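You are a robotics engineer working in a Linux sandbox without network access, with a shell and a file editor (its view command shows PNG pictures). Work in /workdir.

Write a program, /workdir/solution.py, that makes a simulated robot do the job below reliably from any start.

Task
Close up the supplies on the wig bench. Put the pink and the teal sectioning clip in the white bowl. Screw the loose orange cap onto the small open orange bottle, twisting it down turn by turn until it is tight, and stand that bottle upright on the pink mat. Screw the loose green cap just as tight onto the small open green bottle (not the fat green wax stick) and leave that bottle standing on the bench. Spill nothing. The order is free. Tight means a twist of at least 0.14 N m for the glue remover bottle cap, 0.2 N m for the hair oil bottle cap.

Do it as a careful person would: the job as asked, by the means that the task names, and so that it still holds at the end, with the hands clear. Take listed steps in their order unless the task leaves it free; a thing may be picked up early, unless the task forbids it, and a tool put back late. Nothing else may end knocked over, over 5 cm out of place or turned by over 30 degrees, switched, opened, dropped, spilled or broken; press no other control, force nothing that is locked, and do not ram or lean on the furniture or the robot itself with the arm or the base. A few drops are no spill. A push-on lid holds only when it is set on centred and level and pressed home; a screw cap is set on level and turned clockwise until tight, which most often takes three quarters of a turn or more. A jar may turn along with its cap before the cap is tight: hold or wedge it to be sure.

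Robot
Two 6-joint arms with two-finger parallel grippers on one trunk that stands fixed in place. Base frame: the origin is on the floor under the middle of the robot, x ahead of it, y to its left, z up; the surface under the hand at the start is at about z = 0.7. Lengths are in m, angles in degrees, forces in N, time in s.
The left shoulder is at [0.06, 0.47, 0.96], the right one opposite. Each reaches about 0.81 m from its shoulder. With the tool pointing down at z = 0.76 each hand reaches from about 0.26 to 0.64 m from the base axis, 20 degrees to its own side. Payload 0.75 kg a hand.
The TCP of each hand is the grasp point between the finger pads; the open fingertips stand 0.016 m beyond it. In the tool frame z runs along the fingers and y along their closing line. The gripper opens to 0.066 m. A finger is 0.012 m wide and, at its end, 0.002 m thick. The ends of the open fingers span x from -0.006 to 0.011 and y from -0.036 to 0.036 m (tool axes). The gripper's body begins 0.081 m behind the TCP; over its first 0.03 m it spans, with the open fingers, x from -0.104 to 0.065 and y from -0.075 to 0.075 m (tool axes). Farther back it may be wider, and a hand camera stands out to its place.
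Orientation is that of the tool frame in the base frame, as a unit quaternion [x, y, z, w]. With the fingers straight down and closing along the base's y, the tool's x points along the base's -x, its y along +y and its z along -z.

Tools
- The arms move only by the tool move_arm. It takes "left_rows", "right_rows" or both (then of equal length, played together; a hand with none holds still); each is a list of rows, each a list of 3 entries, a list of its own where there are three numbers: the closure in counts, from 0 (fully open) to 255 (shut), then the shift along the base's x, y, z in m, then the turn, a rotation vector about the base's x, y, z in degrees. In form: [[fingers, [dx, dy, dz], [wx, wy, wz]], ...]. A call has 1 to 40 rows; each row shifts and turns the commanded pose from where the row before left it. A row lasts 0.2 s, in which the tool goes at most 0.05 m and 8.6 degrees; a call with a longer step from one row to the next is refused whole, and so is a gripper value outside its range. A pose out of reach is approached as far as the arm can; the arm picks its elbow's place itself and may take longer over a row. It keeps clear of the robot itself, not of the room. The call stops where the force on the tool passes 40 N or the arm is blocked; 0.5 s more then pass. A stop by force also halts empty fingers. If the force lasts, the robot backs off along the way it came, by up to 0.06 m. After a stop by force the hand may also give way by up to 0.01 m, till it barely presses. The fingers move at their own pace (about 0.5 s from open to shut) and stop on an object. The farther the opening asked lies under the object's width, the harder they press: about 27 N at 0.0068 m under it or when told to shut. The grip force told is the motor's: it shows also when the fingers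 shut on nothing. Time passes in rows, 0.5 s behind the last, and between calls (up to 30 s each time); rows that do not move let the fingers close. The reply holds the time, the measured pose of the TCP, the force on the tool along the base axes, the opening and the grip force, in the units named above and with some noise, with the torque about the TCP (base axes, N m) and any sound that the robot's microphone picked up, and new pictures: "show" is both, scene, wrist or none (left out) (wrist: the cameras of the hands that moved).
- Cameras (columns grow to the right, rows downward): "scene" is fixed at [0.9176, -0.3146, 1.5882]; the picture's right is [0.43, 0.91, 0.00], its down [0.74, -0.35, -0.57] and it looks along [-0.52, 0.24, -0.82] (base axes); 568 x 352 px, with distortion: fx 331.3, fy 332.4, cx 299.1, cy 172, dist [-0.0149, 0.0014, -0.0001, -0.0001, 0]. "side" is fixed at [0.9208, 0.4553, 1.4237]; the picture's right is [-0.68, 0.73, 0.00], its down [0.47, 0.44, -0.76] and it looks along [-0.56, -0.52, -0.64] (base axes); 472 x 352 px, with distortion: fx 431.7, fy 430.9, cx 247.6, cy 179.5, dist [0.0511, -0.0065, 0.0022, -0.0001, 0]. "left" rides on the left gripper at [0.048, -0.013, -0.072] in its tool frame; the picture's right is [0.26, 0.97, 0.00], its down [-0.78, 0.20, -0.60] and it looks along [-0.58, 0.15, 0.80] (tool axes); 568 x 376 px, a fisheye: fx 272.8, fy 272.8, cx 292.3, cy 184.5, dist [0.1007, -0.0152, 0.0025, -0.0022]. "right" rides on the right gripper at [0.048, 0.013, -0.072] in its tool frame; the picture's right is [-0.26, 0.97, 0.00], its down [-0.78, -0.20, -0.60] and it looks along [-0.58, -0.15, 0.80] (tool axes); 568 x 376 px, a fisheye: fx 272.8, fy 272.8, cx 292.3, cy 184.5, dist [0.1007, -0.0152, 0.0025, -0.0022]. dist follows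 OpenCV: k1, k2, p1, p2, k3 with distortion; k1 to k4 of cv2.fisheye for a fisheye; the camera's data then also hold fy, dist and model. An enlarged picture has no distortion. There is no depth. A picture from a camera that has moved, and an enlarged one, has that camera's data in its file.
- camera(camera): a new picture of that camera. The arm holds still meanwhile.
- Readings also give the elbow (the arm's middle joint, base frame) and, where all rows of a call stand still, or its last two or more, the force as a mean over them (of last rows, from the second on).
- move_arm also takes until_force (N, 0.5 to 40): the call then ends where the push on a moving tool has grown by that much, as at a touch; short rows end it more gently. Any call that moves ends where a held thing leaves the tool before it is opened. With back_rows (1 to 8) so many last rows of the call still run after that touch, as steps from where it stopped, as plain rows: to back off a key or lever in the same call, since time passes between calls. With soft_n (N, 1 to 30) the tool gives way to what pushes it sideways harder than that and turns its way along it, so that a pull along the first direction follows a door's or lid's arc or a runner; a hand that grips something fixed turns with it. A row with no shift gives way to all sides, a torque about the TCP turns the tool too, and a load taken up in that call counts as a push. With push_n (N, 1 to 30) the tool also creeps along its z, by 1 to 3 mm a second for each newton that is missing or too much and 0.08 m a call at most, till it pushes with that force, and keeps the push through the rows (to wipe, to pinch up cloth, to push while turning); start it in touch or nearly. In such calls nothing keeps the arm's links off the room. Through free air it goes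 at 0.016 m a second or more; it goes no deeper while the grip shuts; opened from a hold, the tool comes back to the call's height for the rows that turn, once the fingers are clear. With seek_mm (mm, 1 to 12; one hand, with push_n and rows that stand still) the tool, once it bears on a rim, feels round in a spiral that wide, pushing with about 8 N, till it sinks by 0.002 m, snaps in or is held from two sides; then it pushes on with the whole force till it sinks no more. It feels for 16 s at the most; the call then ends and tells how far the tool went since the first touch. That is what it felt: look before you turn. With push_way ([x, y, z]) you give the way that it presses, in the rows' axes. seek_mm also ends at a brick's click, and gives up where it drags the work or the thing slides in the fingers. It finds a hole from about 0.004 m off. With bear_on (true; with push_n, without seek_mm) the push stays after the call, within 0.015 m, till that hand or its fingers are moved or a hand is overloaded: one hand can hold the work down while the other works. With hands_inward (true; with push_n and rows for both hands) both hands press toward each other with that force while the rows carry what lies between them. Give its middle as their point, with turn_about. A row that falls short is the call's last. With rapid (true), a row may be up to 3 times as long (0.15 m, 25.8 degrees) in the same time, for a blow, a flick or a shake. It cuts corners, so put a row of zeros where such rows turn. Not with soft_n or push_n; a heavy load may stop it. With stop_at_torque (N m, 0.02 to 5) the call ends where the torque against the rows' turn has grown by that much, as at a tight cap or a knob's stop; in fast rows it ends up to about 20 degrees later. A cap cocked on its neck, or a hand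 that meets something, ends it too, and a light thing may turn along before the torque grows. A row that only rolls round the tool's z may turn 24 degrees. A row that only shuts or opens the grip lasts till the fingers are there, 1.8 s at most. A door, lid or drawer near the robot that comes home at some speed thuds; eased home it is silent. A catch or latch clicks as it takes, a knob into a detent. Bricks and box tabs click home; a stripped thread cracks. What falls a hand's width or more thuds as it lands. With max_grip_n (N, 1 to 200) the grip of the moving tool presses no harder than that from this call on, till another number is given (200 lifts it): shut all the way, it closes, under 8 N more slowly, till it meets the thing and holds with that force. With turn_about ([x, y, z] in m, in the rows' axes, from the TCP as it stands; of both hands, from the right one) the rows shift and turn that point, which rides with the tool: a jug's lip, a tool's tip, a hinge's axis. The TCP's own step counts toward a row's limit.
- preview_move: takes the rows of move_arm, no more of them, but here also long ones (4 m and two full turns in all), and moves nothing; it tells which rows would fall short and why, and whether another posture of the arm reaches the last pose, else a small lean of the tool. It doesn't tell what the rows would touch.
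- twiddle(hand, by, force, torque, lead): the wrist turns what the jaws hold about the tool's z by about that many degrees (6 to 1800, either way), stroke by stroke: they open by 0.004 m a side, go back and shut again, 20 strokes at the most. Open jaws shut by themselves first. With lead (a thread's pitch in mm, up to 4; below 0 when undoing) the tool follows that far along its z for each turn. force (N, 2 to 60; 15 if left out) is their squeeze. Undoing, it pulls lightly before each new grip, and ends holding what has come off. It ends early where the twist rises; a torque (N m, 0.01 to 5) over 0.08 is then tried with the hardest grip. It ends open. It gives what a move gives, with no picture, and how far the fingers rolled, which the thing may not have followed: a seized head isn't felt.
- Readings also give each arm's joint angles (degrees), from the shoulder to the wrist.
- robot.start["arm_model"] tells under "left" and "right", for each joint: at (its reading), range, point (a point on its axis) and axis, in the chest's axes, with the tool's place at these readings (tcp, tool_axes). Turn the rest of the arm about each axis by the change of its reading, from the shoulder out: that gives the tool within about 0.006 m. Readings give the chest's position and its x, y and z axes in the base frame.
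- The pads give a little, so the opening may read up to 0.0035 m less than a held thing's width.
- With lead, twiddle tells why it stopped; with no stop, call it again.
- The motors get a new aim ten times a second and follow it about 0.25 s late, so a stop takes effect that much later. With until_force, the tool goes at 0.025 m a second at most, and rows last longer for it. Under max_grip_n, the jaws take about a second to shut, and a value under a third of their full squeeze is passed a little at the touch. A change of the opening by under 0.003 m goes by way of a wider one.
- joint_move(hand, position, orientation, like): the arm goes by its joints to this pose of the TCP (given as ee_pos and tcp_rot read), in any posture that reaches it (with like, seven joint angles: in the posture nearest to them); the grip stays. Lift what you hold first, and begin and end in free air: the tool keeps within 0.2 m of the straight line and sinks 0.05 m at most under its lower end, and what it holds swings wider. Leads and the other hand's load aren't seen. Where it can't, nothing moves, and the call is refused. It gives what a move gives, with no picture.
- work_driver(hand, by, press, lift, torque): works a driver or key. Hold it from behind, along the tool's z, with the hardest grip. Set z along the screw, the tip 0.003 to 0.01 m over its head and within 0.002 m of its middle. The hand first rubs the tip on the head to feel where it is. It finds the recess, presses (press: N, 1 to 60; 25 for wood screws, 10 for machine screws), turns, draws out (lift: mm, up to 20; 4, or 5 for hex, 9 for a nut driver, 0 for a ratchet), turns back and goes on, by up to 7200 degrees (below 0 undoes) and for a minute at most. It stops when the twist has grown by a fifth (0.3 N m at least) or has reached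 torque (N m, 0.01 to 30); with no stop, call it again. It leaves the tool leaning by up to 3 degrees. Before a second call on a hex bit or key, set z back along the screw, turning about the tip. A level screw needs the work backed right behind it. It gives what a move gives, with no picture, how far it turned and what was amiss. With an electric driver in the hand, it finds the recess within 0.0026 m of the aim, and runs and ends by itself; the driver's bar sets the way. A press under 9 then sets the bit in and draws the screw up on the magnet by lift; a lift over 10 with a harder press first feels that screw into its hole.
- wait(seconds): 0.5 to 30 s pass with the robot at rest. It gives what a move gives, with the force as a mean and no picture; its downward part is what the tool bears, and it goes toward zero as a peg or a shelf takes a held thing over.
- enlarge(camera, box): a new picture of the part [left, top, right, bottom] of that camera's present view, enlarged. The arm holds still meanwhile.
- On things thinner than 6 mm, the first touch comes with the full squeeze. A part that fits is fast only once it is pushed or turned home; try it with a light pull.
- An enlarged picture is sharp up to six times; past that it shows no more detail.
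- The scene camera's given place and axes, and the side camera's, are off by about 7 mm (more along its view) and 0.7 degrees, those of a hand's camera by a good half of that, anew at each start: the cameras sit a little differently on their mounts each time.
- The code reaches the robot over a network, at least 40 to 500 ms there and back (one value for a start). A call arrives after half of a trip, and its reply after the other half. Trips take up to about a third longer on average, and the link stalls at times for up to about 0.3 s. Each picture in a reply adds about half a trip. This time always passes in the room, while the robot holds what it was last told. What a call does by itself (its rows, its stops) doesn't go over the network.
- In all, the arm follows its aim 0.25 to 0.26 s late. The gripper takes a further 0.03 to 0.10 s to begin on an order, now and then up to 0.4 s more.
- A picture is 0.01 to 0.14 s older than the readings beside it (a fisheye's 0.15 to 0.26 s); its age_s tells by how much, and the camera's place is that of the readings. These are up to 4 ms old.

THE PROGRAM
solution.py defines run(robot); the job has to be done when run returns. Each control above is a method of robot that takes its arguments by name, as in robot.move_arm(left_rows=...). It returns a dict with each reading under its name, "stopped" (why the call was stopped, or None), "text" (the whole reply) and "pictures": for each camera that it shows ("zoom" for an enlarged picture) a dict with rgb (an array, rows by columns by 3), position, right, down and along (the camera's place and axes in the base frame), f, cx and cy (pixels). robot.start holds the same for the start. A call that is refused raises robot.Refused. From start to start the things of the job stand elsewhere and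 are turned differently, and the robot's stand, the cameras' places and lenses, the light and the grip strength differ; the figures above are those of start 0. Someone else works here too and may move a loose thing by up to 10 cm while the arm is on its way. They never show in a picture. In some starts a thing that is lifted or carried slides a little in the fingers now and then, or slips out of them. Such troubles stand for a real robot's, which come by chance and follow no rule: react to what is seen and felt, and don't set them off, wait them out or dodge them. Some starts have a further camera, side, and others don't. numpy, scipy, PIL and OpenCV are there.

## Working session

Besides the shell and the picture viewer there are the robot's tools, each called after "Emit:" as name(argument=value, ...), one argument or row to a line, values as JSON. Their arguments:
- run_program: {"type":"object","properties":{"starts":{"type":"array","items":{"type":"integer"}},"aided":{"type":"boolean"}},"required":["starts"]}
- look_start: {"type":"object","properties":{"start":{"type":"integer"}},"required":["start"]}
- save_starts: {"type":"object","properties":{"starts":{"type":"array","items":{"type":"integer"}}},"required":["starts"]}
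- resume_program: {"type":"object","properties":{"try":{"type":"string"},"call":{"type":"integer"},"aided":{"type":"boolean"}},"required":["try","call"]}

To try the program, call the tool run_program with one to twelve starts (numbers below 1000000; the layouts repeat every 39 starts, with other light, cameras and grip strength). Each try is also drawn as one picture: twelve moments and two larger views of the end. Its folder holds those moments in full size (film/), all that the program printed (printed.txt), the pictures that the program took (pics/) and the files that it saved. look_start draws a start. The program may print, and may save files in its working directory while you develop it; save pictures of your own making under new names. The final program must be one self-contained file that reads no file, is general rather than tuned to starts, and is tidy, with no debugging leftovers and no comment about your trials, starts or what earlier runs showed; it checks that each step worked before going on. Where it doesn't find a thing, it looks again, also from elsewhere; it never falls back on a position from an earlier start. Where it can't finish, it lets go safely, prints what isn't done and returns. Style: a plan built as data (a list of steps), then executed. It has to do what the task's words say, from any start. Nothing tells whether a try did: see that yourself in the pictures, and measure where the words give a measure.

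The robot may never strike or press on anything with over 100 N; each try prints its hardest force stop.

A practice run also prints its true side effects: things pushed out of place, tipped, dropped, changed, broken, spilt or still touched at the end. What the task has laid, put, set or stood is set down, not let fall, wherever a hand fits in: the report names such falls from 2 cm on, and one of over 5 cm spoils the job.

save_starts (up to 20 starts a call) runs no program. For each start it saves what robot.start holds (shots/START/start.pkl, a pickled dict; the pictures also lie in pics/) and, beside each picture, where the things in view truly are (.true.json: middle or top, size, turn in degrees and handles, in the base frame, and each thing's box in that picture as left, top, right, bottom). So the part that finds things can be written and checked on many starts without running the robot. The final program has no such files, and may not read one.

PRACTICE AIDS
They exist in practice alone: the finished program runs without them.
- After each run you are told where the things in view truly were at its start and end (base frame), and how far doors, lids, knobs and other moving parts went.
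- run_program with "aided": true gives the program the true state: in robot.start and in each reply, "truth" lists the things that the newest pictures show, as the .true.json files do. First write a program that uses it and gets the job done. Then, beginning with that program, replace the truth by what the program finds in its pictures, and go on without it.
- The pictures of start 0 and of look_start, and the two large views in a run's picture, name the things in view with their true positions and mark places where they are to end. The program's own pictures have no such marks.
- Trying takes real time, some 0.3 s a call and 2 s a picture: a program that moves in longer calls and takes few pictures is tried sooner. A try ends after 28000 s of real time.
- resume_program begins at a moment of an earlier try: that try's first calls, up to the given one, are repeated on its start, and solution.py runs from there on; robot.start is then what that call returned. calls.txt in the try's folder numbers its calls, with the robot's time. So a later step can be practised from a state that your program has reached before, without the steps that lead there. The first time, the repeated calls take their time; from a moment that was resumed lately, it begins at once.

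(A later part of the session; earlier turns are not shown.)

```bash
cd /workdir && cat src/10_base.py src/20_view.py
```

```text
"""Close up the supplies on the wig bench.

The job is built as a list of steps (make_plan) and then executed (run). The scene camera gives a
map of the bench top. Every picture of a hand camera is matched against that map, which tells where
the hand truly is; things are found by colour and measured by their outlines.
"""
import copy
import itertools
from dataclasses import dataclass

import cv2
import numpy as np
from scipy.optimize import least_squares
from scipy.spatial.transform import Rotation

BENCH = 0.70
UP = np.array([0.0, 0.0, 1.0])

CAP_RADIUS, CAP_HEIGHT = 0.012, 0.016
BOTTLE_RADIUS, BOTTLE_HEIGHT = 0.0172, 0.093
LABEL_BOTTOM, LABEL_TOP = 0.009, 0.0562
COLLAR_RADIUS, COLLAR_HEIGHT = 0.0117, 0.0767
NECK_RADIUS, NECK_FOOT, MOUTH_RADIUS = 0.0096, 0.0782, 0.0079
BOWL_RADIUS, BOWL_FOOT_RADIUS, BOWL_HEIGHT = 0.065, 0.047, 0.057
CLIP_LENGTH, CLIP_WIDTH, CLIP_HANDLE_HEIGHT, CLIP_TIP_HEIGHT = 0.11, 0.015, 0.022, 0.008
MAT_HEIGHT = 0.003

FULL_OPENING = 0.066
FINGERTIP = 0.016


class Trouble(Exception):
    """A step did not work out; it may be tried again."""


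# ---------------------------------------------------------------- geometry

def turn(vector):
    """Rotation matrix of a rotation vector in degrees."""
    return Rotation.from_rotvec(vector, degrees=True).as_matrix()


def turn_of(matrix):
    return Rotation.from_matrix(matrix).as_rotvec(degrees=True)


def about_y(angle):
    c, s = np.cos(np.radians(angle)), np.sin(np.radians(angle))
    return np.array([[c, 0, s], [0, 1, 0], [-s, 0, c]])


def about_z(angle):
    c, s = np.cos(np.radians(angle)), np.sin(np.radians(angle))
    return np.array([[c, -s, 0], [s, c, 0], [0, 0, 1]])


def heading(angle):
    """Level unit vector(s) at an angle in degrees."""
    a = np.radians(angle)
    return np.stack([np.cos(a), np.sin(a), np.zeros_like(a)], -1)


def bearing(vector):
    return np.degrees(np.arctan2(vector[..., 1], vector[..., 0]))


def wrap(angle, period=360.0):
    return (angle + period / 2) % period - period / 2


def norm(vector):
    return np.linalg.norm(vector, axis=-1)


def unit(vector):
    return vector / (norm(vector)[..., None] + 1e-12)


def apart(a, b):
    """Distance seen from above."""
    return norm((a - b)[..., :2])


def over(point, height):
    """The point at that height over the bench."""
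    return np.array([point[0], point[1], BENCH + height])


def tilt_of(axis):
    return np.degrees(np.arccos(np.clip(axis[2], -1, 1)))


def lattice(*axes):
    return np.array(list(itertools.product(*axes)), float)


def span(half, step):
    return np.arange(-half, half + step / 2, step)


def ring(radius, heights, angles=range(0, 360, 30)):
    return np.array([radius * heading(float(angle)) + height * UP for angle in angles for height in heights])


def filled(corners):
    """Points all through the convex body with these corners."""
    first, second = np.triu_indices(len(corners), 1)
    return np.linspace(corners[first], corners[second], 7).reshape(-1, 3)


@dataclass(eq=False)
class Pose:
    p: np.ndarray
    R: np.ndarray

    def __matmul__(self, other):
        return Pose(self.p + self.R @ other.p, self.R @ other.R)

    def __call__(self, points):
        return self.p + np.asarray(points) @ self.R.T

    def inverse(self):
        return Pose(-self.R.T @ self.p, self.R.T)

    def shifted(self, shift):
        return Pose(self.p + shift, self.R)

    def turned(self, rotation, centre):
        return Pose(centre + rotation @ (self.p - centre), rotation @ self.R)

    def nudged(self, change):
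        """Shifted by change[:3] (mm) and turned by change[3:] (degrees)."""
        return Pose(self.p + change[:3] / 1000, turn(change[3:]) @ self.R)


# ---------------------------------------------------------------- pictures

WOOD_CHROMA = np.array([0.13, -0.11], np.float32)
# Hue angle, its tolerance and the least saturation, in the plane of log(R/G) and log(B/G).
HUES = {"orange": (298, 18, 0.38), "green": (214, 18, 0.19), "teal": (178, 17, 0.16), "pink": (27, 22, 0.22)}


def blur(image, sigma):
    return cv2.GaussianBlur(image, (0, 0), sigma)


def shrink(image, factor):
    return image if factor == 1 else cv2.resize(image, None, fx=1 / factor, fy=1 / factor, interpolation=cv2.INTER_AREA)


def erode(mask, size):
    return cv2.erode(mask.astype(np.uint8), np.ones((size, size), np.uint8)) > 0


def pick(image, pixels):
    """The image's values at fractional pixels; zero outside it."""
    flat = pixels.reshape(-1, 2).astype(np.float32)
    padded = np.resize(flat, (len(flat) // 512 + 1, 512, 2))
    values = cv2.remap(image, padded, None, cv2.INTER_LINEAR)
    return values.reshape((-1,) + image.shape[2:])[:len(flat)].reshape(pixels.shape[:-1] + image.shape[2:])


class View:
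    """A picture with its camera. `free` is 1 where the robot does not hide the scene."""

    def __init__(self, picture):
        axes = np.array([picture["right"], picture["down"], picture["along"]], float).T
        self.pose = Pose(np.array(picture["position"], float), Rotation.from_matrix(axes).as_matrix())
        self.focal = np.array([picture["f"], picture.get("fy", picture["f"])])
        self.centre = np.array([picture["cx"], picture["cy"]])
        self.model, self.dist = picture.get("model"), picture.get("dist")
        self.rgb = np.asarray(picture["rgb"])
        red, green, blue = cv2.split(np.log(blur(self.rgb.astype(np.float32), 0.6) + 20))
        self.tones = cv2.merge([(red + green + blue) / 3, red - green, blue - green])
        self.wood = np.array([5.0, *WOOD_CHROMA], np.float32)
        self.free = np.zeros(self.rgb.shape[:2], np.float32)
        self.free[2:-2, 2:-2] = 1
        if self.model == "fisheye":
            rows, columns = np.indices(self.free.shape)
            self.free[np.hypot(columns - self.centre[0], rows - self.centre[1]) > 1.15 * self.focal[0]] = 0

    def project(self, points):
        local = (points - self.pose.p) @ self.pose.R
        k = self.dist
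        if self.model == "fisheye":
            radius = np.hypot(local[..., 0], local[..., 1]) + 1e-12
            angle = np.minimum(np.arctan2(radius, local[..., 2]), 1.5)
            flat = local[..., :2] * (angle * np.polyval([*k[::-1], 1], angle ** 2) / radius)[..., None]
        else:
            flat = np.clip(local[..., :2] / np.maximum(local[..., 2:], 1e-3), -20, 20)
            if k is not None:
                x, y = flat[..., 0], flat[..., 1]
                square = np.minimum(x * x + y * y, 2)
                gain = np.polyval([k[4], k[1], k[0], 1], square)
                flat = np.stack([x * gain + 2 * k[2] * x * y + k[3] * (square + 2 * x * x),
                                 y * gain + 2 * k[3] * x * y + k[2] * (square + 2 * y * y)], -1)
        return flat * self.focal + self.centre

    def scale(self, point):
        """Pixels per metre at that point."""
        return self.focal[0] / norm(point - self.pose.p)

    def sees(self, points):
        return pick(self.free, self.project(points)) > 0.99

    def hide(self, points):
        """Marks the convex body with these corners as hiding the scene."""
        cv2.fillConvexPoly(self.free, cv2.convexHull(self.project(points).astype(np.int32)), 0)

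    def strength(self, colour):
        """How much of that colour each pixel has."""
        light = self.tones[..., 0] - self.wood[0]
        if colour in ("light", "dark"):
            return light if colour == "light" else -light
        chroma = self.tones[..., 1:] - self.wood[1:] + WOOD_CHROMA
        along, across = (chroma @ heading(HUES[colour][0] + a)[:2].astype(np.float32) for a in (0, 90))
        return np.maximum(along - 0.5 * np.abs(across), 0)

    def mask(self, colour):
        """1 where a pixel has that colour, else 0."""
        light = self.tones[..., 0] - self.wood[0]
        chroma = self.tones[..., 1:] - self.wood[1:] + WOOD_CHROMA
        if colour == "white":
            found = (norm(chroma) < 0.1) & (light > -0.15)
        elif colour == "wood":
            found = (norm(chroma - WOOD_CHROMA) < 0.085) & (light > -0.5)
        else:
            hue, tolerance, saturation = HUES[colour]
            found = (np.abs(wrap(bearing(chroma) - hue)) < tolerance) & (norm(chroma) > saturation)
        return found.astype(np.float32)


# ---------------------------------------------------------------- outlines
# An outline is a list of (points, tangents, outward directions, colour inside), in the thing's frame.

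def arc(radius, height, angles, colour, outward=None):
    radial = heading(angles)
    out = radial if outward is None else np.broadcast_to(outward, radial.shape)
    return radius * radial + height * UP, heading(angles + 90), out, colour


def segment(start, end, outward, colour, count=10):
    points = np.linspace(start, end, count)
    return points, np.broadcast_to(unit(points[-1] - points[0]), points.shape), \
        np.broadcast_to(outward, points.shape), colour


def flanks(radius, bottom, top, eye, colour):
    """The two sides of an upright cylinder as the eye sees them."""
    half = np.degrees(np.arccos(min(radius / norm(eye[:2]), 1)))
    sides = heading(bearing(eye) + np.array([-half, half]))
    return [segment(radius * side + bottom * UP, radius * side + top * UP, side, colour) for side in sides]


def cap_outline(colour, eye):
    near = bearing(eye) + np.linspace(-75, 75, 21)
    return [arc(CAP_RADIUS, 0, near + (0 if eye[2] > 0 else 180), colour, -UP),
            arc(CAP_RADIUS - 0.0003, CAP_HEIGHT - 0.0002, near + (180 if eye[2] > CAP_HEIGHT else 0), colour, UP),
            *flanks(CAP_RADIUS, 0.001, CAP_HEIGHT - 0.001, eye, colour)]


def body_outline(colour, eye):
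    near = bearing(eye) + np.linspace(-60, 60, 17)
    return [arc(BOTTLE_RADIUS, LABEL_BOTTOM, near, colour, -UP), arc(BOTTLE_RADIUS, LABEL_TOP, near, colour, UP),
            *flanks(BOTTLE_RADIUS, LABEL_BOTTOM + 0.003, LABEL_TOP - 0.008, eye, colour)]


def bottle_outline(colour, eye):
    near, around = bearing(eye) + np.linspace(-70, 70, 17), np.arange(0.0, 360, 12)
    return body_outline(colour, eye) + [
        arc(COLLAR_RADIUS, COLLAR_HEIGHT, near, colour, -UP), arc(NECK_RADIUS, NECK_FOOT, near, colour, UP),
        arc(MOUTH_RADIUS, BOTTLE_HEIGHT, around, "light", -heading(around))]


FINGER_EDGES = [((0.0094, 0.0031, 0.0135), (0.0131, 0.0099, -0.0040), (1, 0, 0)),
                ((0.0070, -0.0005, 0.0158), (0.0, -0.0005, 0.0158), (0, -1, 0)),
                ((-0.0014, -0.0002, 0.0135), (-0.0098, 0.0021, -0.0100), (0, -1, 0))]


def finger_outline(colour, eye):
    """The ends of the fully open fingers."""
    inner = np.array([0, FULL_OPENING / 2, 0])
    return [segment((start + inner) * side, (end + inner) * side, outward * side, colour)
            for start, end, outward in np.array(FINGER_EDGES) for side in ([1, 1, 1], [1, -1, 1])]


def find_edges(view, outline, pose, reach, channels):
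    """For each visible outline point: the point, the edge's pixel near it, its normal and its contrast."""
    found = []
    for points, tangents, outward, colour in outline:
        if colour not in channels:
            channels[colour] = blur(view.strength(colour), 0.8)
        pixels = view.project(pose(points))
        normals = unit(view.project(pose(points + 1e-4 * tangents)) - pixels)[:, ::-1] * [1, -1]
        normals *= np.sign(((view.project(pose(points + 1e-4 * outward)) - pixels) * normals).sum(1))[:, None]
        span = max(reach * view.scale(pose.p), 2.5)
        steps = np.arange(-span, span + 0.1, 0.25)
        line = pixels[:, None] + steps[:, None] * normals[:, None]
        inside, outside = (pick(channels[colour], line + side * normals[:, None]) for side in (-1.5, 1.5))
        fall = inside - outside
        best = (fall * (1 - 0.4 * (steps / span) ** 2)).argmax(1)
        index = np.arange(len(points))
        seen = pick(view.free, pixels) > 0.99
        found.append([part[seen] for part in (points, line[index, best], normals, fall[index, best])])
    return [np.concatenate(part) for part in zip(*found)]


def search_outline(view, outline, colour, pose, shifts):
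    """The pose, among those so shifted, whose outline has the most contrast."""
    contrast = np.zeros(len(shifts))
    for points, _, outward, inside in outline(colour, pose.inverse()(view.pose.p)):
        channel = blur(view.strength(inside), max(0.0005 * view.scale(pose.p), 0.8))
        inner, outer = (view.project(pose(points + side * outward) + shifts[:, None]) for side in (-0.0012, 0.0012))
        contrast += (np.clip(pick(channel, inner) - pick(channel, outer), -0.3, 0.3) * pick(view.free, outer)).sum(1)
    return pose.shifted(shifts[contrast.argmax()])


def fit_outline(view, outline, colour, pose, leeway, reach=0.005):
    """Moves the pose, within its leeway (mm and degrees), till the outline lies on the picture's edges.

    Returns the pose and the share of the outline that was found there.
    """
    change, channels, support = np.zeros(6), {}, 0.0
    leeway = np.maximum(leeway, 1e-3)
    slack = max(0.0003 * view.scale(pose.p), 0.6)
    for share in (1, 0.6, 0.35, 0.2, 0.2):
        now = pose.nudged(change)
        points, edges, normals, contrast = find_edges(
            view, outline(colour, now.inverse()(view.pose.p)), now, reach * share, channels)
        weight = np.clip((contrast - 0.02) / 0.06, 0, 1)
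        if weight.sum() < 8:
            return pose, 0.0

        def misses(x):
            return ((view.project(pose.nudged(x * leeway)(points)) - edges) * normals).sum(1) / slack

        x = change / leeway
        for softness in (6, 3, 1.5) if share > 0.5 else (2, 1):
            trust = np.sqrt(weight / (1 + (misses(x) / softness / max(1, 4 * share)) ** 2))
            x = least_squares(lambda y: np.r_[trust * misses(y), y], x, method="lm", max_nfev=30).x
        change = x * leeway
        support = np.mean(weight * (np.abs(misses(x)) < 2))
    return pose.nudged(change), support
```

```bash
cd /workdir && cat src/30_bench.py src/35_things.py
```

```text
# ---------------------------------------------------------------- the bench map

CELL = 0.0015
LEVELS = (8, 4, 2, 1)
TALLEST = 0.13


def texture(tones, valid):
    """Band-passed tones of even contrast."""
    weight = valid.astype(np.float32)[..., None]
    fine, coarse = (blur(tones * weight, s) / (blur(weight, s)[..., None] + 1e-4) for s in (1.2, 3.6))
    band = (fine - coarse) * weight
    power = blur((band * band).sum(2), 3.6) / (blur(weight, 3.6) + 1e-4)
    return band / np.sqrt(power + 1.5e-5)[..., None]


class Bench:
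    """The bench top as seen from above: its texture, and how high things may stand on it."""

    def __init__(self):
        x, y = np.meshgrid(0.11 + CELL * np.arange(544), -0.84 + CELL * np.arange(1120), indexing="ij")
        points = np.dstack([x, y, np.full_like(x, BENCH)]).astype(np.float32)
        self.points = {level: shrink(points, level) for level in LEVELS}
        self.total = {level: np.zeros_like(self.points[level]) for level in LEVELS}
        self.weight = {level: np.zeros_like(self.points[level][..., :1]) for level in LEVELS}
        self.ground = self.points[4]
        self.heights = np.full(self.ground.shape[:2], TALLEST, np.float32)

    def flatten(self, view, level, window):
        """The view's tones on a window of the map, and where they are valid."""
        finer = max(level // 2, 1)
        points = self.points[finer][tuple(slice(a // finer, b // finer) for a, b in window)]
        pixels = view.project(points).astype(np.float32)
        steep = apart(points, view.pose.p) < 3 * (view.pose.p[2] - BENCH)
        tones, free = (cv2.remap(image, pixels, None, cv2.INTER_LINEAR) for image in (view.tones, view.free))
        return shrink(tones, level // finer), shrink(free * steep, level // finer) > 0.99

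    def window(self, view):
        """The rows and columns of the map that the view shows, or None."""
        whole = [(0, size) for size in self.points[1].shape[:2]]
        cells = np.argwhere(self.flatten(view, 8, whole)[1]) * 8
        if len(cells) < 30:
            return None
        return [(max(low - 16, 0), min(high + 24, size)) for low, high, (_, size) in zip(cells.min(0), cells.max(0), whole)]

    def wood_tone(self, view, middle):
        points = self.ground[(apart(self.ground, middle) < 0.3) & view.sees(self.ground)]
        tones = pick(view.tones, view.project(points))
        tones = tones[tones[:, 0] > 4.4]
        return np.median(tones, 0) if len(tones) > 100 else view.wood

    def add(self, view):
        """Takes the view's texture into the map; bare wood counts most."""
        window = self.window(view)
        for level in LEVELS if window else ():
            tones, valid = self.flatten(view, level, window)
            wooden = (norm(tones[..., 1:] - view.wood[1:]) < 0.06) & (np.abs(tones[..., 0] - view.wood[0]) < 0.3)
            weight = (valid * (0.2 + blur(wooden.astype(np.float32), 3) ** 2))[..., None]
            part = tuple(slice(a // level, b // level) for a, b in window)
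            self.total[level][part] += weight * texture(tones, valid)
            self.weight[level][part] += weight

    def register(self, view, leeway=(20, 20, 20, 4, 4, 4)):
        """Corrects the view's pose by matching it to the map. Returns the share of it that matches."""
        window, start, match = self.window(view), view.pose, 0.0
        prior = np.diag(1 / np.square(leeway))
        for level, rounds in zip(LEVELS, (7, 4, 4, 3) if window else ()):
            part = tuple(slice(a // level, b // level) for a, b in window)
            known = self.weight[level][part][..., 0] > 0
            mapped = self.total[level][part] / (self.weight[level][part] + 1e-6)
            mapped /= np.sqrt(blur((mapped ** 2).sum(2), 4) + 0.05)[..., None]
            for _ in range(rounds):
                tones, valid = self.flatten(view, level, window)
                valid &= known
                shown = texture(tones, valid)
                both, first, second = (blur(a.sum(2) * valid, 4) for a in (mapped * shown, mapped ** 2, shown ** 2))
                alike = np.clip(both / np.sqrt(first * second + 1e-4) + (0.5 if level == 8 else 0), 0, 1)
                weight = (alike if level == 8 else alike ** 2 / (1.1 - alike)) * erode(valid, 5) / 60
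                used = weight > 3e-4
                rays = (self.points[level][part][used] - view.pose.p)[:, None]
                dx, dy = (slope[used] for slope in np.gradient((mapped + shown) / 2, CELL * level, axis=(0, 1)))
                shift = np.stack([dx, dy, -(dx * rays[..., 0] + dy * rays[..., 1]) / rays[..., 2]], -1)
                jacobian = np.concatenate([shift / 1000, np.radians(np.cross(rays, shift))], -1).reshape(-1, 6)
                weighted = jacobian.T * np.repeat(weight[used], 3)
                so_far = np.r_[1000 * (view.pose.p - start.p), turn_of(view.pose.R @ start.R.T)]
                view.pose = view.pose.nudged(np.linalg.solve(
                    weighted @ jacobian + prior, weighted @ (shown - mapped)[used].ravel() - prior @ so_far))
                match = np.sum(valid & (alike > 0.6)) / max(valid.sum(), 1)
        return match

    def carve(self, view):
        """Whatever the view looks through, to bare wood or the mat, is free room."""
        flat = cv2.morphologyEx(view.mask("pink"), cv2.MORPH_OPEN, np.ones((15, 15), np.uint8))
        clear = erode((view.mask("wood") + flat) * view.free, 3).astype(np.float32)
        for height in np.arange(0, TALLEST, 0.01):
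            unsure = self.heights > height
            through = pick(clear, view.project(self.ground[unsure] + (height + 0.003) * UP)) > 0.99
            self.heights[unsure] = np.where(through, height, self.heights[unsure])

    def cells(self, points):
        """Where points lie on `ground`, as pixels."""
        return ((points - self.ground[0, 0])[..., 1::-1]) / (4 * CELL)


# ---------------------------------------------------------------- the things

CORNERS = {
    "cap": ring(CAP_RADIUS, (0, CAP_HEIGHT)),
    "bottle": np.r_[ring(BOTTLE_RADIUS, (0, 0.068)), ring(CAP_RADIUS, [0.097])],
    "bowl": np.r_[ring(BOWL_FOOT_RADIUS, [0]), ring(BOWL_RADIUS + 0.002, [BOWL_HEIGHT])],
    "clip": np.array([[end * CLIP_LENGTH / 2, side * CLIP_WIDTH / 2, height] for side in (-1, 1)
                      for end, top in ((-1, CLIP_HANDLE_HEIGHT), (1, CLIP_TIP_HEIGHT)) for height in (0, top)])}


def probes(kind, colour):
    """Groups of (points, colour, wanted) that tell a thing. Round things have their x toward the camera."""
    if kind == "cap":
        return [(np.r_[ring(0.007, [CAP_HEIGHT], range(0, 360, 60)), ring(0.009, [0.007], (-40, 0, 40))], colour, True),
                (ring(0.019, [0], (-40, 0, 40)), colour, False),
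                (ring(0.019, [CAP_HEIGHT + 0.003], (140, 180, 220)), colour, False),
                *[(ring(0.019, [0.008], (side * 65, side * 90, side * 115)), colour, False) for side in (-1, 1)],
                (np.r_[ring(0.026, [0], range(-90, 91, 30)), ring(0.026, [CAP_HEIGHT], range(90, 271, 30))], "wood", True)]
    if kind == "bottle":
        return [(ring(BOTTLE_RADIUS - 0.002, (0.018, 0.028, 0.038, 0.047), (-40, 0, 40)), colour, True),
                (np.r_[ring(BOTTLE_RADIUS - 0.002, [0.066], (-50, 0, 50)), ring(NECK_RADIUS, [0.087], [0])], "white", True),
                (np.r_[ring(0.025, (0.015, 0.04), (-90, 90)), ring(0.023, [0], (-45, 0, 45))], colour, False),
                (ring(0.012, (0.1, 0.11), (120, 180, 240)), colour, False)]
    if kind == "bowl":
        return [(np.r_[ring(0.056, [BOWL_HEIGHT], range(0, 360, 20)), ring(0.03, [0.04], range(0, 360, 60))], colour, True),
                (ring(0.075, [BOWL_HEIGHT], range(80, 281, 20)), colour, False),
                (ring(0.085, [0], range(-60, 61, 20)), "wood", True)]
    along = np.linspace(-0.048, 0.048, 13)
    return [(lattice(along[:7], [0], [0.009]), colour, True), (lattice(along[6:], [0], [0.009]), colour, True),
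            *[(lattice(along[::2], [side * 0.024], [0.008]), colour, False) for side in (-1, 1)],
            *[(lattice((end * 0.075, end * 0.087), [0], [0.008]), colour, False) for end in (-1, 1)],
            (lattice(along[::3], (-0.028, 0.028), [0.008]), "wood", True)]


@dataclass(eq=False)
class Thing:
    """Its pose is that of the middle of its underside; a clip's x runs from its handle to its tip."""
    kind: str
    colour: str
    pose: Pose = None

    def __str__(self):
        return f"{self.colour} {self.kind}"

    def scores(self, views, spots):
        """How well the thing would fit the views at each spot and turn: (spots, yaws, scores)."""
        masks = [{colour: view.mask(colour) for colour in {self.colour, "white", "wood"}} for view in views]
        middle = spots + {"bottle": 0.02, "bowl": 0.05}.get(self.kind, 0.009) * UP
        hints = sum(pick(mask[self.colour] * view.free, view.project(middle)) for view, mask in zip(views, masks))
        spots = spots[hints > 0.3 * np.maximum(sum(view.sees(middle) for view in views), 1)]
        yaws = np.arange(0.0, 180, 5) if self.kind == "clip" else np.zeros(1)
        spots, yaws = np.repeat(spots, len(yaws), 0), np.tile(yaws, len(spots))
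        scores = np.ones(len(spots))
        for local, colour, wanted in probes(self.kind, self.colour):
            hits, seen = 0.0, 0.0
            for view, mask in zip(views, masks):
                angles = (yaws if self.kind == "clip" else bearing(view.pose.p - spots))[:, None]
                pixels = view.project(spots[:, None] + local[:, :1] * heading(angles)
                                      + local[:, 1:2] * heading(angles + 90) + local[:, 2:] * UP)
                free, coloured = pick(view.free, pixels), pick(mask[colour], pixels)
                hits, seen = hits + free * (coloured if wanted else 1 - coloured), seen + free
            scores *= ((hits + (0.025 if wanted else 0.04)) / (seen + 0.05)).mean(1) ** (0.5 if colour == "wood" else 1)
            spots, yaws, scores = (part[scores > 0.15] for part in (spots, yaws, scores))
        return spots, yaws, scores
```

```bash
cd /workdir && cat src/40_arm.py
```

```text
# ---------------------------------------------------------------- the arms

UPPER_ARM, FOREARM, HAND, CRANK = 0.30585, 0.3, 0.19974, 11.227
JOINT_LOW = np.array([-170, -100, 20, -170, -100, -172])
JOINT_HIGH = np.array([170, 68, 172, 170, 122, 172])
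FINGER_CORNERS = np.array([[-0.004, 0, 0.017], [0.011, 0, 0.017], [-0.004, 0.004, 0.017], [0.011, 0.004, 0.017],
                           [-0.03, 0, -0.06], [0.024, 0, -0.06], [-0.03, 0.04, -0.06], [0.024, 0.04, -0.06],
                           [0.02, 0.024, -0.03]])


def tool_axes(yaw, lean=0.0, roll=0.0):
    """Fingers down, then swung by `lean` toward the heading `yaw`, then rolled about themselves."""
    return about_z(yaw) @ about_y(180 - lean) @ about_z(roll)


def between(start, end, count):
    """Poses on the straight way from start to end, without the start."""
    change = np.r_[1000 * (end.p - start.p), turn_of(end.R @ start.R.T)]
    return [start.nudged(change * share) for share in np.arange(1, count + 1) / count]


def joint_lags(joints):
    """How far each joint trails its command when it goes down and when it goes up."""
    elbow, wrist, tip = np.sin(np.radians(np.cumsum(joints[[1, 2, 4]]) + [CRANK, 0, 0])) * [UPPER_ARM, FOREARM, HAND]
    return np.array([[-0.15, -1.55 - 5 * elbow, -0.8 + 2 * tip, -0.2, -0.25 - 2 * tip, -0.2],
                     [0.15, 0.6 - 1.9 * (elbow + wrist + tip), 0.15 + tip, 0.2, 0.25 - tip, 0.2]])


class Arm:
    """One arm. Poses are those on the bench map unless they are called motor poses."""

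    def __init__(self, link, side):
        self.link, self.side = link, side
        self.mirror = -1 if side == "left" else 1
        self.shoulder = np.array([0.06, -0.47 * self.mirror, 0.96])
        self.error = Pose(np.zeros(3), np.eye(3))
        self.aim = self.reading()
        self.trim = np.zeros((2, 6))
        self.opening = FULL_OPENING

    def read(self, name):
        return np.array(self.link.readings[f"{self.side}_{name}"])

    def reading(self):
        return Pose(self.read("ee_pos"), Rotation.from_quat(self.read("tcp_rot")).as_matrix())

    def azimuth(self, point):
        return bearing(point - self.shoulder)

    def pose(self):
        motor = self.reading()
        frame = about_z(self.azimuth(motor.p))
        return Pose(motor.p + frame @ self.error.p, frame @ self.error.R @ frame.T @ motor.R)

    def to_motor(self, pose):
        point = pose.p
        for _ in range(3):
            frame = about_z(self.azimuth(point))
            point = pose.p - frame @ self.error.p
        return Pose(point, frame @ self.error.R.T @ frame.T @ pose.R)

    def found_at(self, pose):
        """Notes where the tool truly is now."""
        motor = self.reading()
        frame = about_z(self.azimuth(motor.p))
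        self.error = Pose((pose.p - motor.p) @ frame, frame.T @ pose.R @ motor.R.T @ frame)

    def forward(self, joints):
        base = about_z(self.mirror * joints[0])
        upper, fore = base @ about_y(joints[1] + CRANK), base @ about_y(joints[1] + joints[2])
        axes = fore @ about_z(self.mirror * joints[3]) @ about_y(joints[4]) @ about_z(self.mirror * joints[5])
        return Pose(self.shoulder + UPPER_ARM * upper[:, 2] + FOREARM * fore[:, 2] + HAND * axes[:, 2], axes)

    def inverse(self, motor):
        wrist = motor.p - HAND * motor.R[:, 2] - self.shoulder
        span = norm(wrist)
        raised, dropped = (np.degrees(np.arccos(min((a * a + span * span - b * b) / (2 * a * span), 1)))
                           for a, b in ((UPPER_ARM, FOREARM), (FOREARM, UPPER_ARM)))
        upper, fore = tilt_of(wrist / span) - raised, tilt_of(wrist / span) + dropped
        rest = (about_z(bearing(wrist)) @ about_y(fore)).T @ motor.R
        sign = 1 if rest[0, 2] >= 0 else -1
        roll, bend = bearing(sign * rest[:, 2]), sign * tilt_of(rest[:, 2])
        twist = bearing(((about_z(roll) @ about_y(bend)).T @ rest)[:, 0])
        return np.array([self.mirror * bearing(wrist), upper - CRANK, fore - upper + CRANK,
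                         self.mirror * roll, bend, self.mirror * twist])

    def joints(self, pose):
        return self.inverse(self.to_motor(pose))

    def reaches(self, pose):
        joints = self.joints(pose)
        return np.all((joints > JOINT_LOW) & (joints < JOINT_HIGH)) and abs(joints[4]) > 12

    def send(self, aims, **options):
        """Commands these motor poses one after the other."""
        rows, closure = [], int(round(255 * (1 - self.opening / FULL_OPENING)))
        for aim in aims:
            shift, rotation = aim.p - self.aim.p, turn_of(aim.R @ self.aim.R.T)
            parts = int(max(norm(shift) / 0.048, norm(rotation) / 8.3)) + 1
            rows += [[closure, (shift / parts).tolist(), (rotation / parts).tolist()]] * parts
            self.aim = aim
        for first in range(0, len(rows), 40):
            reply = self.link.call("move_arm", **{f"{self.side}_rows": rows[first:first + 40]}, **options)
            if reply["stopped"] or "out of reach" in reply["text"]:
                self.lost_aim()
                raise Trouble(f"the {self.side} arm stopped: {reply['stopped'] or 'out of reach'}")

    def lost_aim(self):
        self.aim = self.reading()

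    def glide(self, goal, speed=0.06, free=True, **options):
        """Goes straight to the goal, leading each joint by its lag. In free air it learns the lags."""
        start, end = self.reading(), self.to_motor(goal)
        count = int(max(norm(end.p - start.p) / (0.2 * speed), norm(turn_of(end.R @ start.R.T)) / 6)) + 1
        first = before = self.inverse(start)
        lag, aims = self.inverse(self.aim) - first, []
        for pose in between(start, end, count):
            joints = self.inverse(pose)
            rising, moving = joints > before, np.abs(joints - before) * count > 0.04
            lag = np.where(moving, np.choose(rising, joint_lags(joints) + self.trim), lag)
            aims.append(self.forward(joints + lag))
            before = joints
        self.send(aims + aims[-1:], **options)
        if free and norm(self.reading().p - end.p) > 0.014:
            raise Trouble(f"the {self.side} hand met something")
        reached = self.inverse(self.reading())
        for j in np.flatnonzero(moving & free):
            self.trim[int(rising[j]), j] += np.clip(joints[j] - reached[j], -0.6, 0.6)

    def rest(self):
        """Takes the lead off the joints, so that they do not creep on."""
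        joints = self.inverse(self.reading())
        self.send([self.forward(joints + (joint_lags(joints) + self.trim).mean(0))])

    def settle(self, goal, tolerance=0.001, speed=0.06):
        for _ in range(6):
            self.glide(goal, speed)
            if norm(self.pose().p - goal.p) < tolerance and norm(turn_of(self.pose().R @ goal.R.T)) < 800 * tolerance:
                break
        self.rest()

    def swing(self, goal):
        """Goes by the joints, through free air."""
        joints = self.joints(goal)
        joints += np.choose(joints > self.inverse(self.reading()), joint_lags(joints))
        aim = self.forward(joints)
        reply = self.link.call("joint_move", hand=self.side, position=aim.p.tolist(), like=np.insert(joints, 2, 0).tolist(),
                               orientation=Rotation.from_matrix(aim.R).as_quat().tolist())
        self.aim, self.trim = aim, np.zeros((2, 6))
        if reply["stopped"]:
            self.lost_aim()
            raise Trouble(f"the {self.side} arm stopped: {reply['stopped']}")

    def grip(self, opening, force=200):
        self.opening = opening
        self.send([self.aim], max_grip_n=force)

    def hide_fingers(self, view, pose):
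        share = np.linspace(0, 1, 6)[:, None, None, None]
        for side in (1, -1):
            corners = (FINGER_CORNERS + [0, self.read("width") / 2 - 0.0005, 0]) * [1, side, 1]
            view.hide(pose((corners[:, None] * share + corners * (1 - share)).reshape(-1, 3)))

    def hide_links(self, view):
        pose, cube = self.pose(), lattice(*[(-0.045, 0.045)] * 3)
        corners = [self.shoulder, self.read("elbow"), pose([0, 0, -HAND]), pose([0, 0, -0.03])]
        for start, end in zip(corners, corners[1:]):
            view.hide(np.r_[start + cube, end + cube])
        view.hide(pose(lattice((-0.105, 0.065), (-0.078, 0.078), (-0.06, -0.13))))


class Link:
    """The calls to the robot, and its latest readings."""

    def __init__(self, robot):
        self.robot, self.readings = robot, robot.start

    def call(self, name, **arguments):
        try:
            reply = getattr(self.robot, name)(**arguments)
        except self.robot.Refused as refusal:
            raise Trouble(f"{name} was refused: {refusal}") from refusal
        if "left_ee_pos" in reply:
            self.readings = reply
        return reply
```

```bash
cd /workdir && cat dev/xrig.py dev/x.sh dev/dbg.py dev/common.py; cat dev/t_station.py
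```

```text
import pickle, time, os
np.set_printoptions(precision=4, suppress=True, linewidth=170)
LOG=[]; T={}
_call=Link.call
def note(d):
    for t in d.get('truth') or []:
        T[t['name']]=t
def _lc(s,name,**k):
    d=_call(s,name,**k); LOG.append((name,k,d)); note(d); return d
Link.call=_lc
def tp(n): return np.array(T[n]['centre'])
def extra(d): return ' | '.join(l[:400] for l in d['text'].split('\n') if not l.startswith(('left_', 'right_', 'chest', 'truth', 'clock')) and 'allow a turn' not in l)
def say(a,tag,goal=None):
    P=a.pose()
    print(len(LOG)-1,tag,a.side[0],P.p,'' if goal is None else ('e',((P.p-goal.p)*1e3).round(1).tolist(),turn_of(P.R@goal.R.T).round(1).tolist()),'F',a.read('ft_force'),'M',a.read('moment'),'w',a.read('width'),a.read('gripper_force'))
class Rig:
    def __init__(s,robot):
        s.link=Link(robot); s.arms={h:Arm(s.link,h) for h in('left','right')}; s.bench=Bench()
        s.mid=sum(a.reading().p for a in s.arms.values())/2+[.15,0,0]
        v=View(robot.start['pictures']['scene']); s.scene=v
        for a in s.arms.values(): a.hide_links(v)
        wood=s.bench.wood_tone(v,s.mid)
        c=v.project(over(s.mid,0)); k=v.scale(over(s.mid,0))*.42
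        for dx,dy in lattice((-1,0),(-1,0)):
            box=np.clip([c[0]+dx*k-4,c[1]+dy*k*.8-4,c[0]+dx*k+k+4,c[1]+(dy+1)*k*.8+4],0,[568,352,568,352]).astype(int).tolist()
            t=View(s.link.call('enlarge',camera='scene',box=box)['pictures']['zoom']); t.wood=wood
            for a in s.arms.values(): a.hide_links(t)
            s.bench.add(t)
        for h,a in s.arms.items():
            v=View(robot.start['pictures'][h]); P=a.reading()
            Q=search_outline(v,finger_outline,'dark',P,lattice(*[np.arange(-.009,.0091,.0015)]*3))
            Q,sup=fit_outline(v,finger_outline,'dark',Q,np.array([3,3,3,0,0,0]),0.003)
            a.mount=Q.inverse()@v.pose; print('mount',h,(P.inverse()(Q.p)*1e3).round(1),round(sup,2))
            s.look(a,robot.start['pictures'][h],(20,20,20,4,4,4))
    def look(s,a,pic=None,leeway=(10,10,10,2,2,2),reg=True):
        v=View(pic or s.link.call('camera',camera=a.side)['pictures'][a.side]); v.pose=a.pose()@a.mount
        a.hide_fingers(v,a.pose()); a.fish=v
        if reg:
            v.wood=a.wood=s.bench.wood_tone(v,a.pose().p)
            m=s.bench.register(v,leeway)
            if m>.1: a.found_at(v.pose@a.mount.inverse())
            print(len(LOG)-1,'look',a.side[0],'%.2f'%m,(a.error.p*1e3).round(1),turn_of(a.error.R).round(1))
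        v.wood=a.wood; VIEWS[len(LOG)-1]=(a.side,v.pose,a.pose(),v.wood,a.read('width'))
        return v
    def zoom(s,a,p,size):
        f=copy.copy(a.fish); f.pose=a.pose()@a.mount; c=f.project(p); k=f.scale(p)*size/2
        box=np.clip([c[0]-k,c[1]-k,c[0]+k,c[1]+k],0,[568,376,568,376]).astype(int).tolist()
        v=View(s.link.call('enlarge',camera=a.side,box=box)['pictures']['zoom'])
        st=s.start0; given=Pose(np.array(st[a.side+'_ee_pos']),Rotation.from_quat(st[a.side+'_tcp_rot']).as_matrix()).inverse()@View(st['pictures'][a.side]).pose
        v.pose=f.pose@(a.reading()@given).inverse()@v.pose; v.wood=a.wood; a.hide_fingers(v,a.pose())
        VIEWS[len(LOG)-1]=(a.side,v.pose,a.pose(),v.wood,a.read('width'))
        return v
    def spy(s,p,size=.25,cam='side'):
        f=View(s.start0['pictures'][cam]); c=f.project(p); k=f.scale(p)*size/2; H,W=f.free.shape
        s.link.call('enlarge',camera=cam,box=np.clip([c[0]-k,c[1]-k,c[0]+k,c[1]+k],0,[W,H,W,H]).astype(int).tolist())
    def mark(s,name):
        r=s.link.robot; s.link.robot=None
        st={'bench':s.bench.__dict__,'mid':s.mid,'start0':s.start0,'T':T,'S':flat(S),
            'arms':{h:flat({k:v for k,v in a.__dict__.items() if k not in('link','fish')}) for h,a in s.arms.items()}}
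        pickle.dump(st,open(name+'.pkl','wb')); s.link.robot=r; print('MARK',name,'call',len(LOG)-1)
def flat(d): return {k:(('POSE',v.p,v.R) if isinstance(v,Pose) else v) for k,v in d.items()}
def unflat(d): return {k:(Pose(v[1],v[2]) if isinstance(v,tuple) and v[0]=='POSE' else v) for k,v in d.items()}
VIEWS={}; S={}
def run(robot):
    LOG.clear(); VIEWS.clear(); T.clear(); LOG.append(('start',{},robot.start))
    try:
        if RESUME:
            st=pickle.load(open(RESUME,'rb')); g=Rig.__new__(Rig); g.link=Link(robot); g.arms={h:Arm(g.link,h) for h in('left','right')}
            g.bench=Bench.__new__(Bench); g.bench.__dict__.update(st['bench']); g.mid=st['mid']; g.start0=st['start0']; T.update(st['T']); S.update(unflat(st['S']))
            for h,a in g.arms.items(): a.__dict__.update(unflat(st['arms'][h])); a.fish=View(g.start0['pictures'][h])
        else:
            note(robot.start); g=Rig(robot); g.start0=robot.start
        body(g,g.arms['left'],g.arms['right'])
    except Trouble as e: print('TROUBLE',e)
    finally:
        pickle.dump(LOG,open('log.pkl','wb')); pickle.dump({k:(v[0],(v[1].p,v[1].R),(v[2].p,v[2].R))+v[3:] for k,v in VIEWS.items()},open('views.pkl','wb'))
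RESUME=None
GB,GC,OB,OC='hair oil bottle','hair oil bottle cap','glue remover bottle','glue remover bottle cap'
def radial(a,p,lean=0,roll=0,dyaw=0): return Pose(np.array(p,float),tool_axes(a.azimuth(np.array(p))+dyaw,lean,roll))
def tt(*ns): print('   truth',*[(T[n]['centre'],T[n]['yaw'],T[n]['tilt']) for n in ns])
def locate(g,a,outline,colour,guess,zoom=True):
    v=g.look(a); P=Pose(over(guess,0),np.eye(3)); r=np.arange(-.025,.0251,.001)
    P=search_outline(v,outline,colour,P,lattice(r,r,[0]))
    P,s1=fit_outline(v,outline,colour,P,np.array([5,5,.5,0,0,0]),.003)
    if zoom: g.zoom(a,P.p+UP*(.008 if outline is cap_outline else .05),.06 if outline is cap_outline else .12)
    print('   locate',P.p,'%.2f'%s1,'guess',guess)
    return P
def at(a,p,h,lean,c,roll=0): G=radial(a,over(p,h),lean,roll); return Pose(G(-np.array(c)),G.R)
def setdown(a,G):
    a.settle(G.shifted(UP*.006)); say(a,'over',G)
    for dz in (0,-.003,-.006):
        a.glide(G.shifted(UP*dz),.02,free=False); say(a,'set%g'%dz,G)
    a.rest()
def roll(a,deg,step=8,**k):
    n=int(abs(deg)/step)+1; A=a.aim
    a.send([Pose(A.p,A.R@about_z(deg*i/n)) for i in range(1,n+1)],**k)
def brief(a,tag,C,B):
    print(len(LOG)-1,tag,(a.reading().p*1e3).round(1),'F',a.read('ft_force'),'Mz',a.read('moment')[2],'cap',T[C]['centre'],T[C]['yaw'],T[C]['tilt'],'b',T[B]['centre'][2],T[B]['yaw'],T[B]['tilt'],'rel',wrap(T[C]['yaw']-T[B]['yaw']),extra(LOG[-1][2]))
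#!/bin/bash
cd /workdir; cat src/10_base.py src/20_view.py src/30_bench.py src/40_arm.py dev/xrig.py exp/$1.py > solution.py; python -m py_compile solution.py
import sys; sys.path.insert(0,'/workdir/dev')
import build, pickle
import sol
from sol import *
from common import load, truth
np.set_printoptions(precision=2,suppress=True,linewidth=170)
def readpose(d,h): return Pose(np.array(d[h+'_ee_pos']),Rotation.from_quat(d[h+'_tcp_rot']).as_matrix())
def draw(v,outline,colour,pose,im=None,col=(0,0,255)):
    im=v.rgb.copy() if im is None else im
    for pts,*_ in outline(colour,pose.inverse()(v.pose.p)):
        for u in v.project(pose(pts)): cv2.circle(im,tuple(np.round(u).astype(int)),1,col,-1)
    return im
def sheet(ims,n=3,name='a',size=None):
    if size: ims=[cv2.resize(i,None,fx=size/max(i.shape[:2]),fy=size/max(i.shape[:2]),interpolation=cv2.INTER_AREA) for i in ims]
    H=max(i.shape[0] for i in ims);W=max(i.shape[1] for i in ims)
    ims=[np.pad(i,((0,H-i.shape[0]),(0,W-i.shape[1]),(0,0))) for i in ims]
    while len(ims)%n: ims.append(ims[0]*0)
    cv2.imwrite(f'/workdir/view/{name}.png',np.vstack([np.hstack(ims[i:i+n]) for i in range(0,len(ims),n)])[:,:,::-1])
_L={}
def getlog(run):
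    if run not in _L: _L[run]=(pickle.load(open(f'/workdir/runs/{run}/log.pkl','rb')),pickle.load(open(f'/workdir/runs/{run}/views.pkl','rb')))
    return _L[run]
def getview(run,i):
    log,V=getlog(run); side,cam,tool,wood,w=V[i][:5]
    v=View(list(log[i][2]['pictures'].values())[0]); v.pose=Pose(*cam); v.wood=wood
    if tool is not None:
        class L: readings={side+'_width':w,side+'_ee_pos':[.4,0,1],side+'_tcp_rot':[0,1,0,0]}
        a=Arm.__new__(Arm); a.link=L; a.side=side; v.tool=Pose(*tool); a.hide_fingers(v,v.tool)
    return v
def startviews(s):
    d=load(s); V={}
    for c,(p,R,w,f,m) in pickle.load(open(f'/workdir/cache/v{s}.pkl','rb')).items():
        v=View(d['pictures'][c]); v.pose=Pose(p,R); v.wood=w; v.free=f.astype(np.float32); V[c]=v
    return V
NAMES={('bowl','white'):'tint bowl',('clip','pink'):'pink',('clip','teal'):'teal',('bottle','orange'):'glue remover bottle',('bottle','green'):'hair oil bottle',('cap','orange'):'glue remover bottle cap',('cap','green'):'hair oil bottle cap'}
def fulltruth(s):
    T=truth(s); m=T['heat mat']; M=Pose(np.array(m['top']),about_z(m['yaw']-82))
    T.setdefault('glue remover bottle cap',{'centre':M([-.04,.3,0])});T.setdefault('hair oil bottle cap',{'centre':M([-.05,.22,0])}); return T
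import pickle, json, glob, numpy as np, cv2, os
def load(s):
    d=pickle.load(open(f'/workdir/shots/{s}/start.pkl','rb'))
    return d
def truth(s):
    T={}
    clips=[]
    for f in glob.glob(f'/workdir/shots/{s}/pics/*.true.json'):
        for t in json.load(open(f))['things']:
            if t['name']=='sectioning clip': clips.append(t)
            else: T[t['name']]=t
    for c in ('pink','teal','black'):
        j=T.get(c+' clip jaw')
        if j and clips:
            T[c]=min(clips,key=lambda t:np.linalg.norm(np.array(t['centre'])-j['centre']))
    return T
from dbg import *
from scipy.spatial import cKDTree
def spheres(w):
    f=np.array([[.003,.001,.011,.006],[.003,.004,0,.008],[.002,.008,-.015,.013],[0,.013,-.032,.018],[-.003,.02,-.055,.026]])+[0,w/2,0,0]
    return np.r_[f,f*[1,-1,1,1],[[.048,.01,-.08,.022],[.048,-.01,-.08,.022],[0,.055,-.1,.025],[0,-.055,-.1,.025],[0,.02,-.1,.03],[0,-.02,-.1,.03],[0,0,-.14,.04],[0,0,-.2,.04]]]
class L: pass
for s in range(39):
    d=load(s);T=truth(s); l=L(); l.readings=d; A={h:Arm(l,h) for h in('left','right')}
    c=lambda n: over(T[n]['centre'],0)
    m=T['heat mat']; M=Pose(np.array(m['top']),about_z(m['yaw']-82))
    bowl=c('tint bowl')+np.r_[ring(.065,[.057],range(0,360,10)),ring(.05,[.02,.057],range(0,360,10)),ring(.02,[.02,.057],range(0,360,30))]
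    bot={n:c(n)+ring(.017,np.arange(0,.1,.015),range(0,360,45)) for n in('glue remover bottle','hair oil bottle')}
    plat=lattice([.17],np.arange(-.6,.6,.01),[.8,.83])
    wax=M([.03,.45,0])+ring(.025,np.arange(0,.13,.015),range(0,360,45))
    out=[]
    feas=[]
    for p in lattice(np.arange(.22,.54,.02),np.arange(-.22,.23,.02),[BENCH]):
        for tw,ho in(('left','right'),('right','left')):
            if apart(p,A[tw].shoulder)>.58 or apart(p,A[ho].shoulder)>.72 or apart(p,c('tint bowl'))<.095: continue
            for dy in range(-45,46,15):
                R=tool_axes(A[ho].azimuth(p)+dy,80); G=Pose(over(p,.058)-.008*R[:,2],R)
                if A[ho].reaches(G) : feas.append((p,tw,dy,G))
    S=spheres(.05)
    for other in ([],[bot['hair oil bottle']],[bot['glue remover bottle']]):
        tr=cKDTree(np.concatenate([bowl,plat,wax]+other))
        ok={(tuple(p),tw) for p,tw,dy,G in feas if (tr.query(G(S[:,:3]))[0]-S[:,3]).min()>.015}
        out.append((sum(t=='left' for p,t in ok),sum(t=='right' for p,t in ok)))
    print(s,'bowl',c('tint bowl')[:2],'or',c('glue remover bottle')[:2],'gr',c('hair oil bottle')[:2],'mat',M.p[:2],m['yaw'],out)
```

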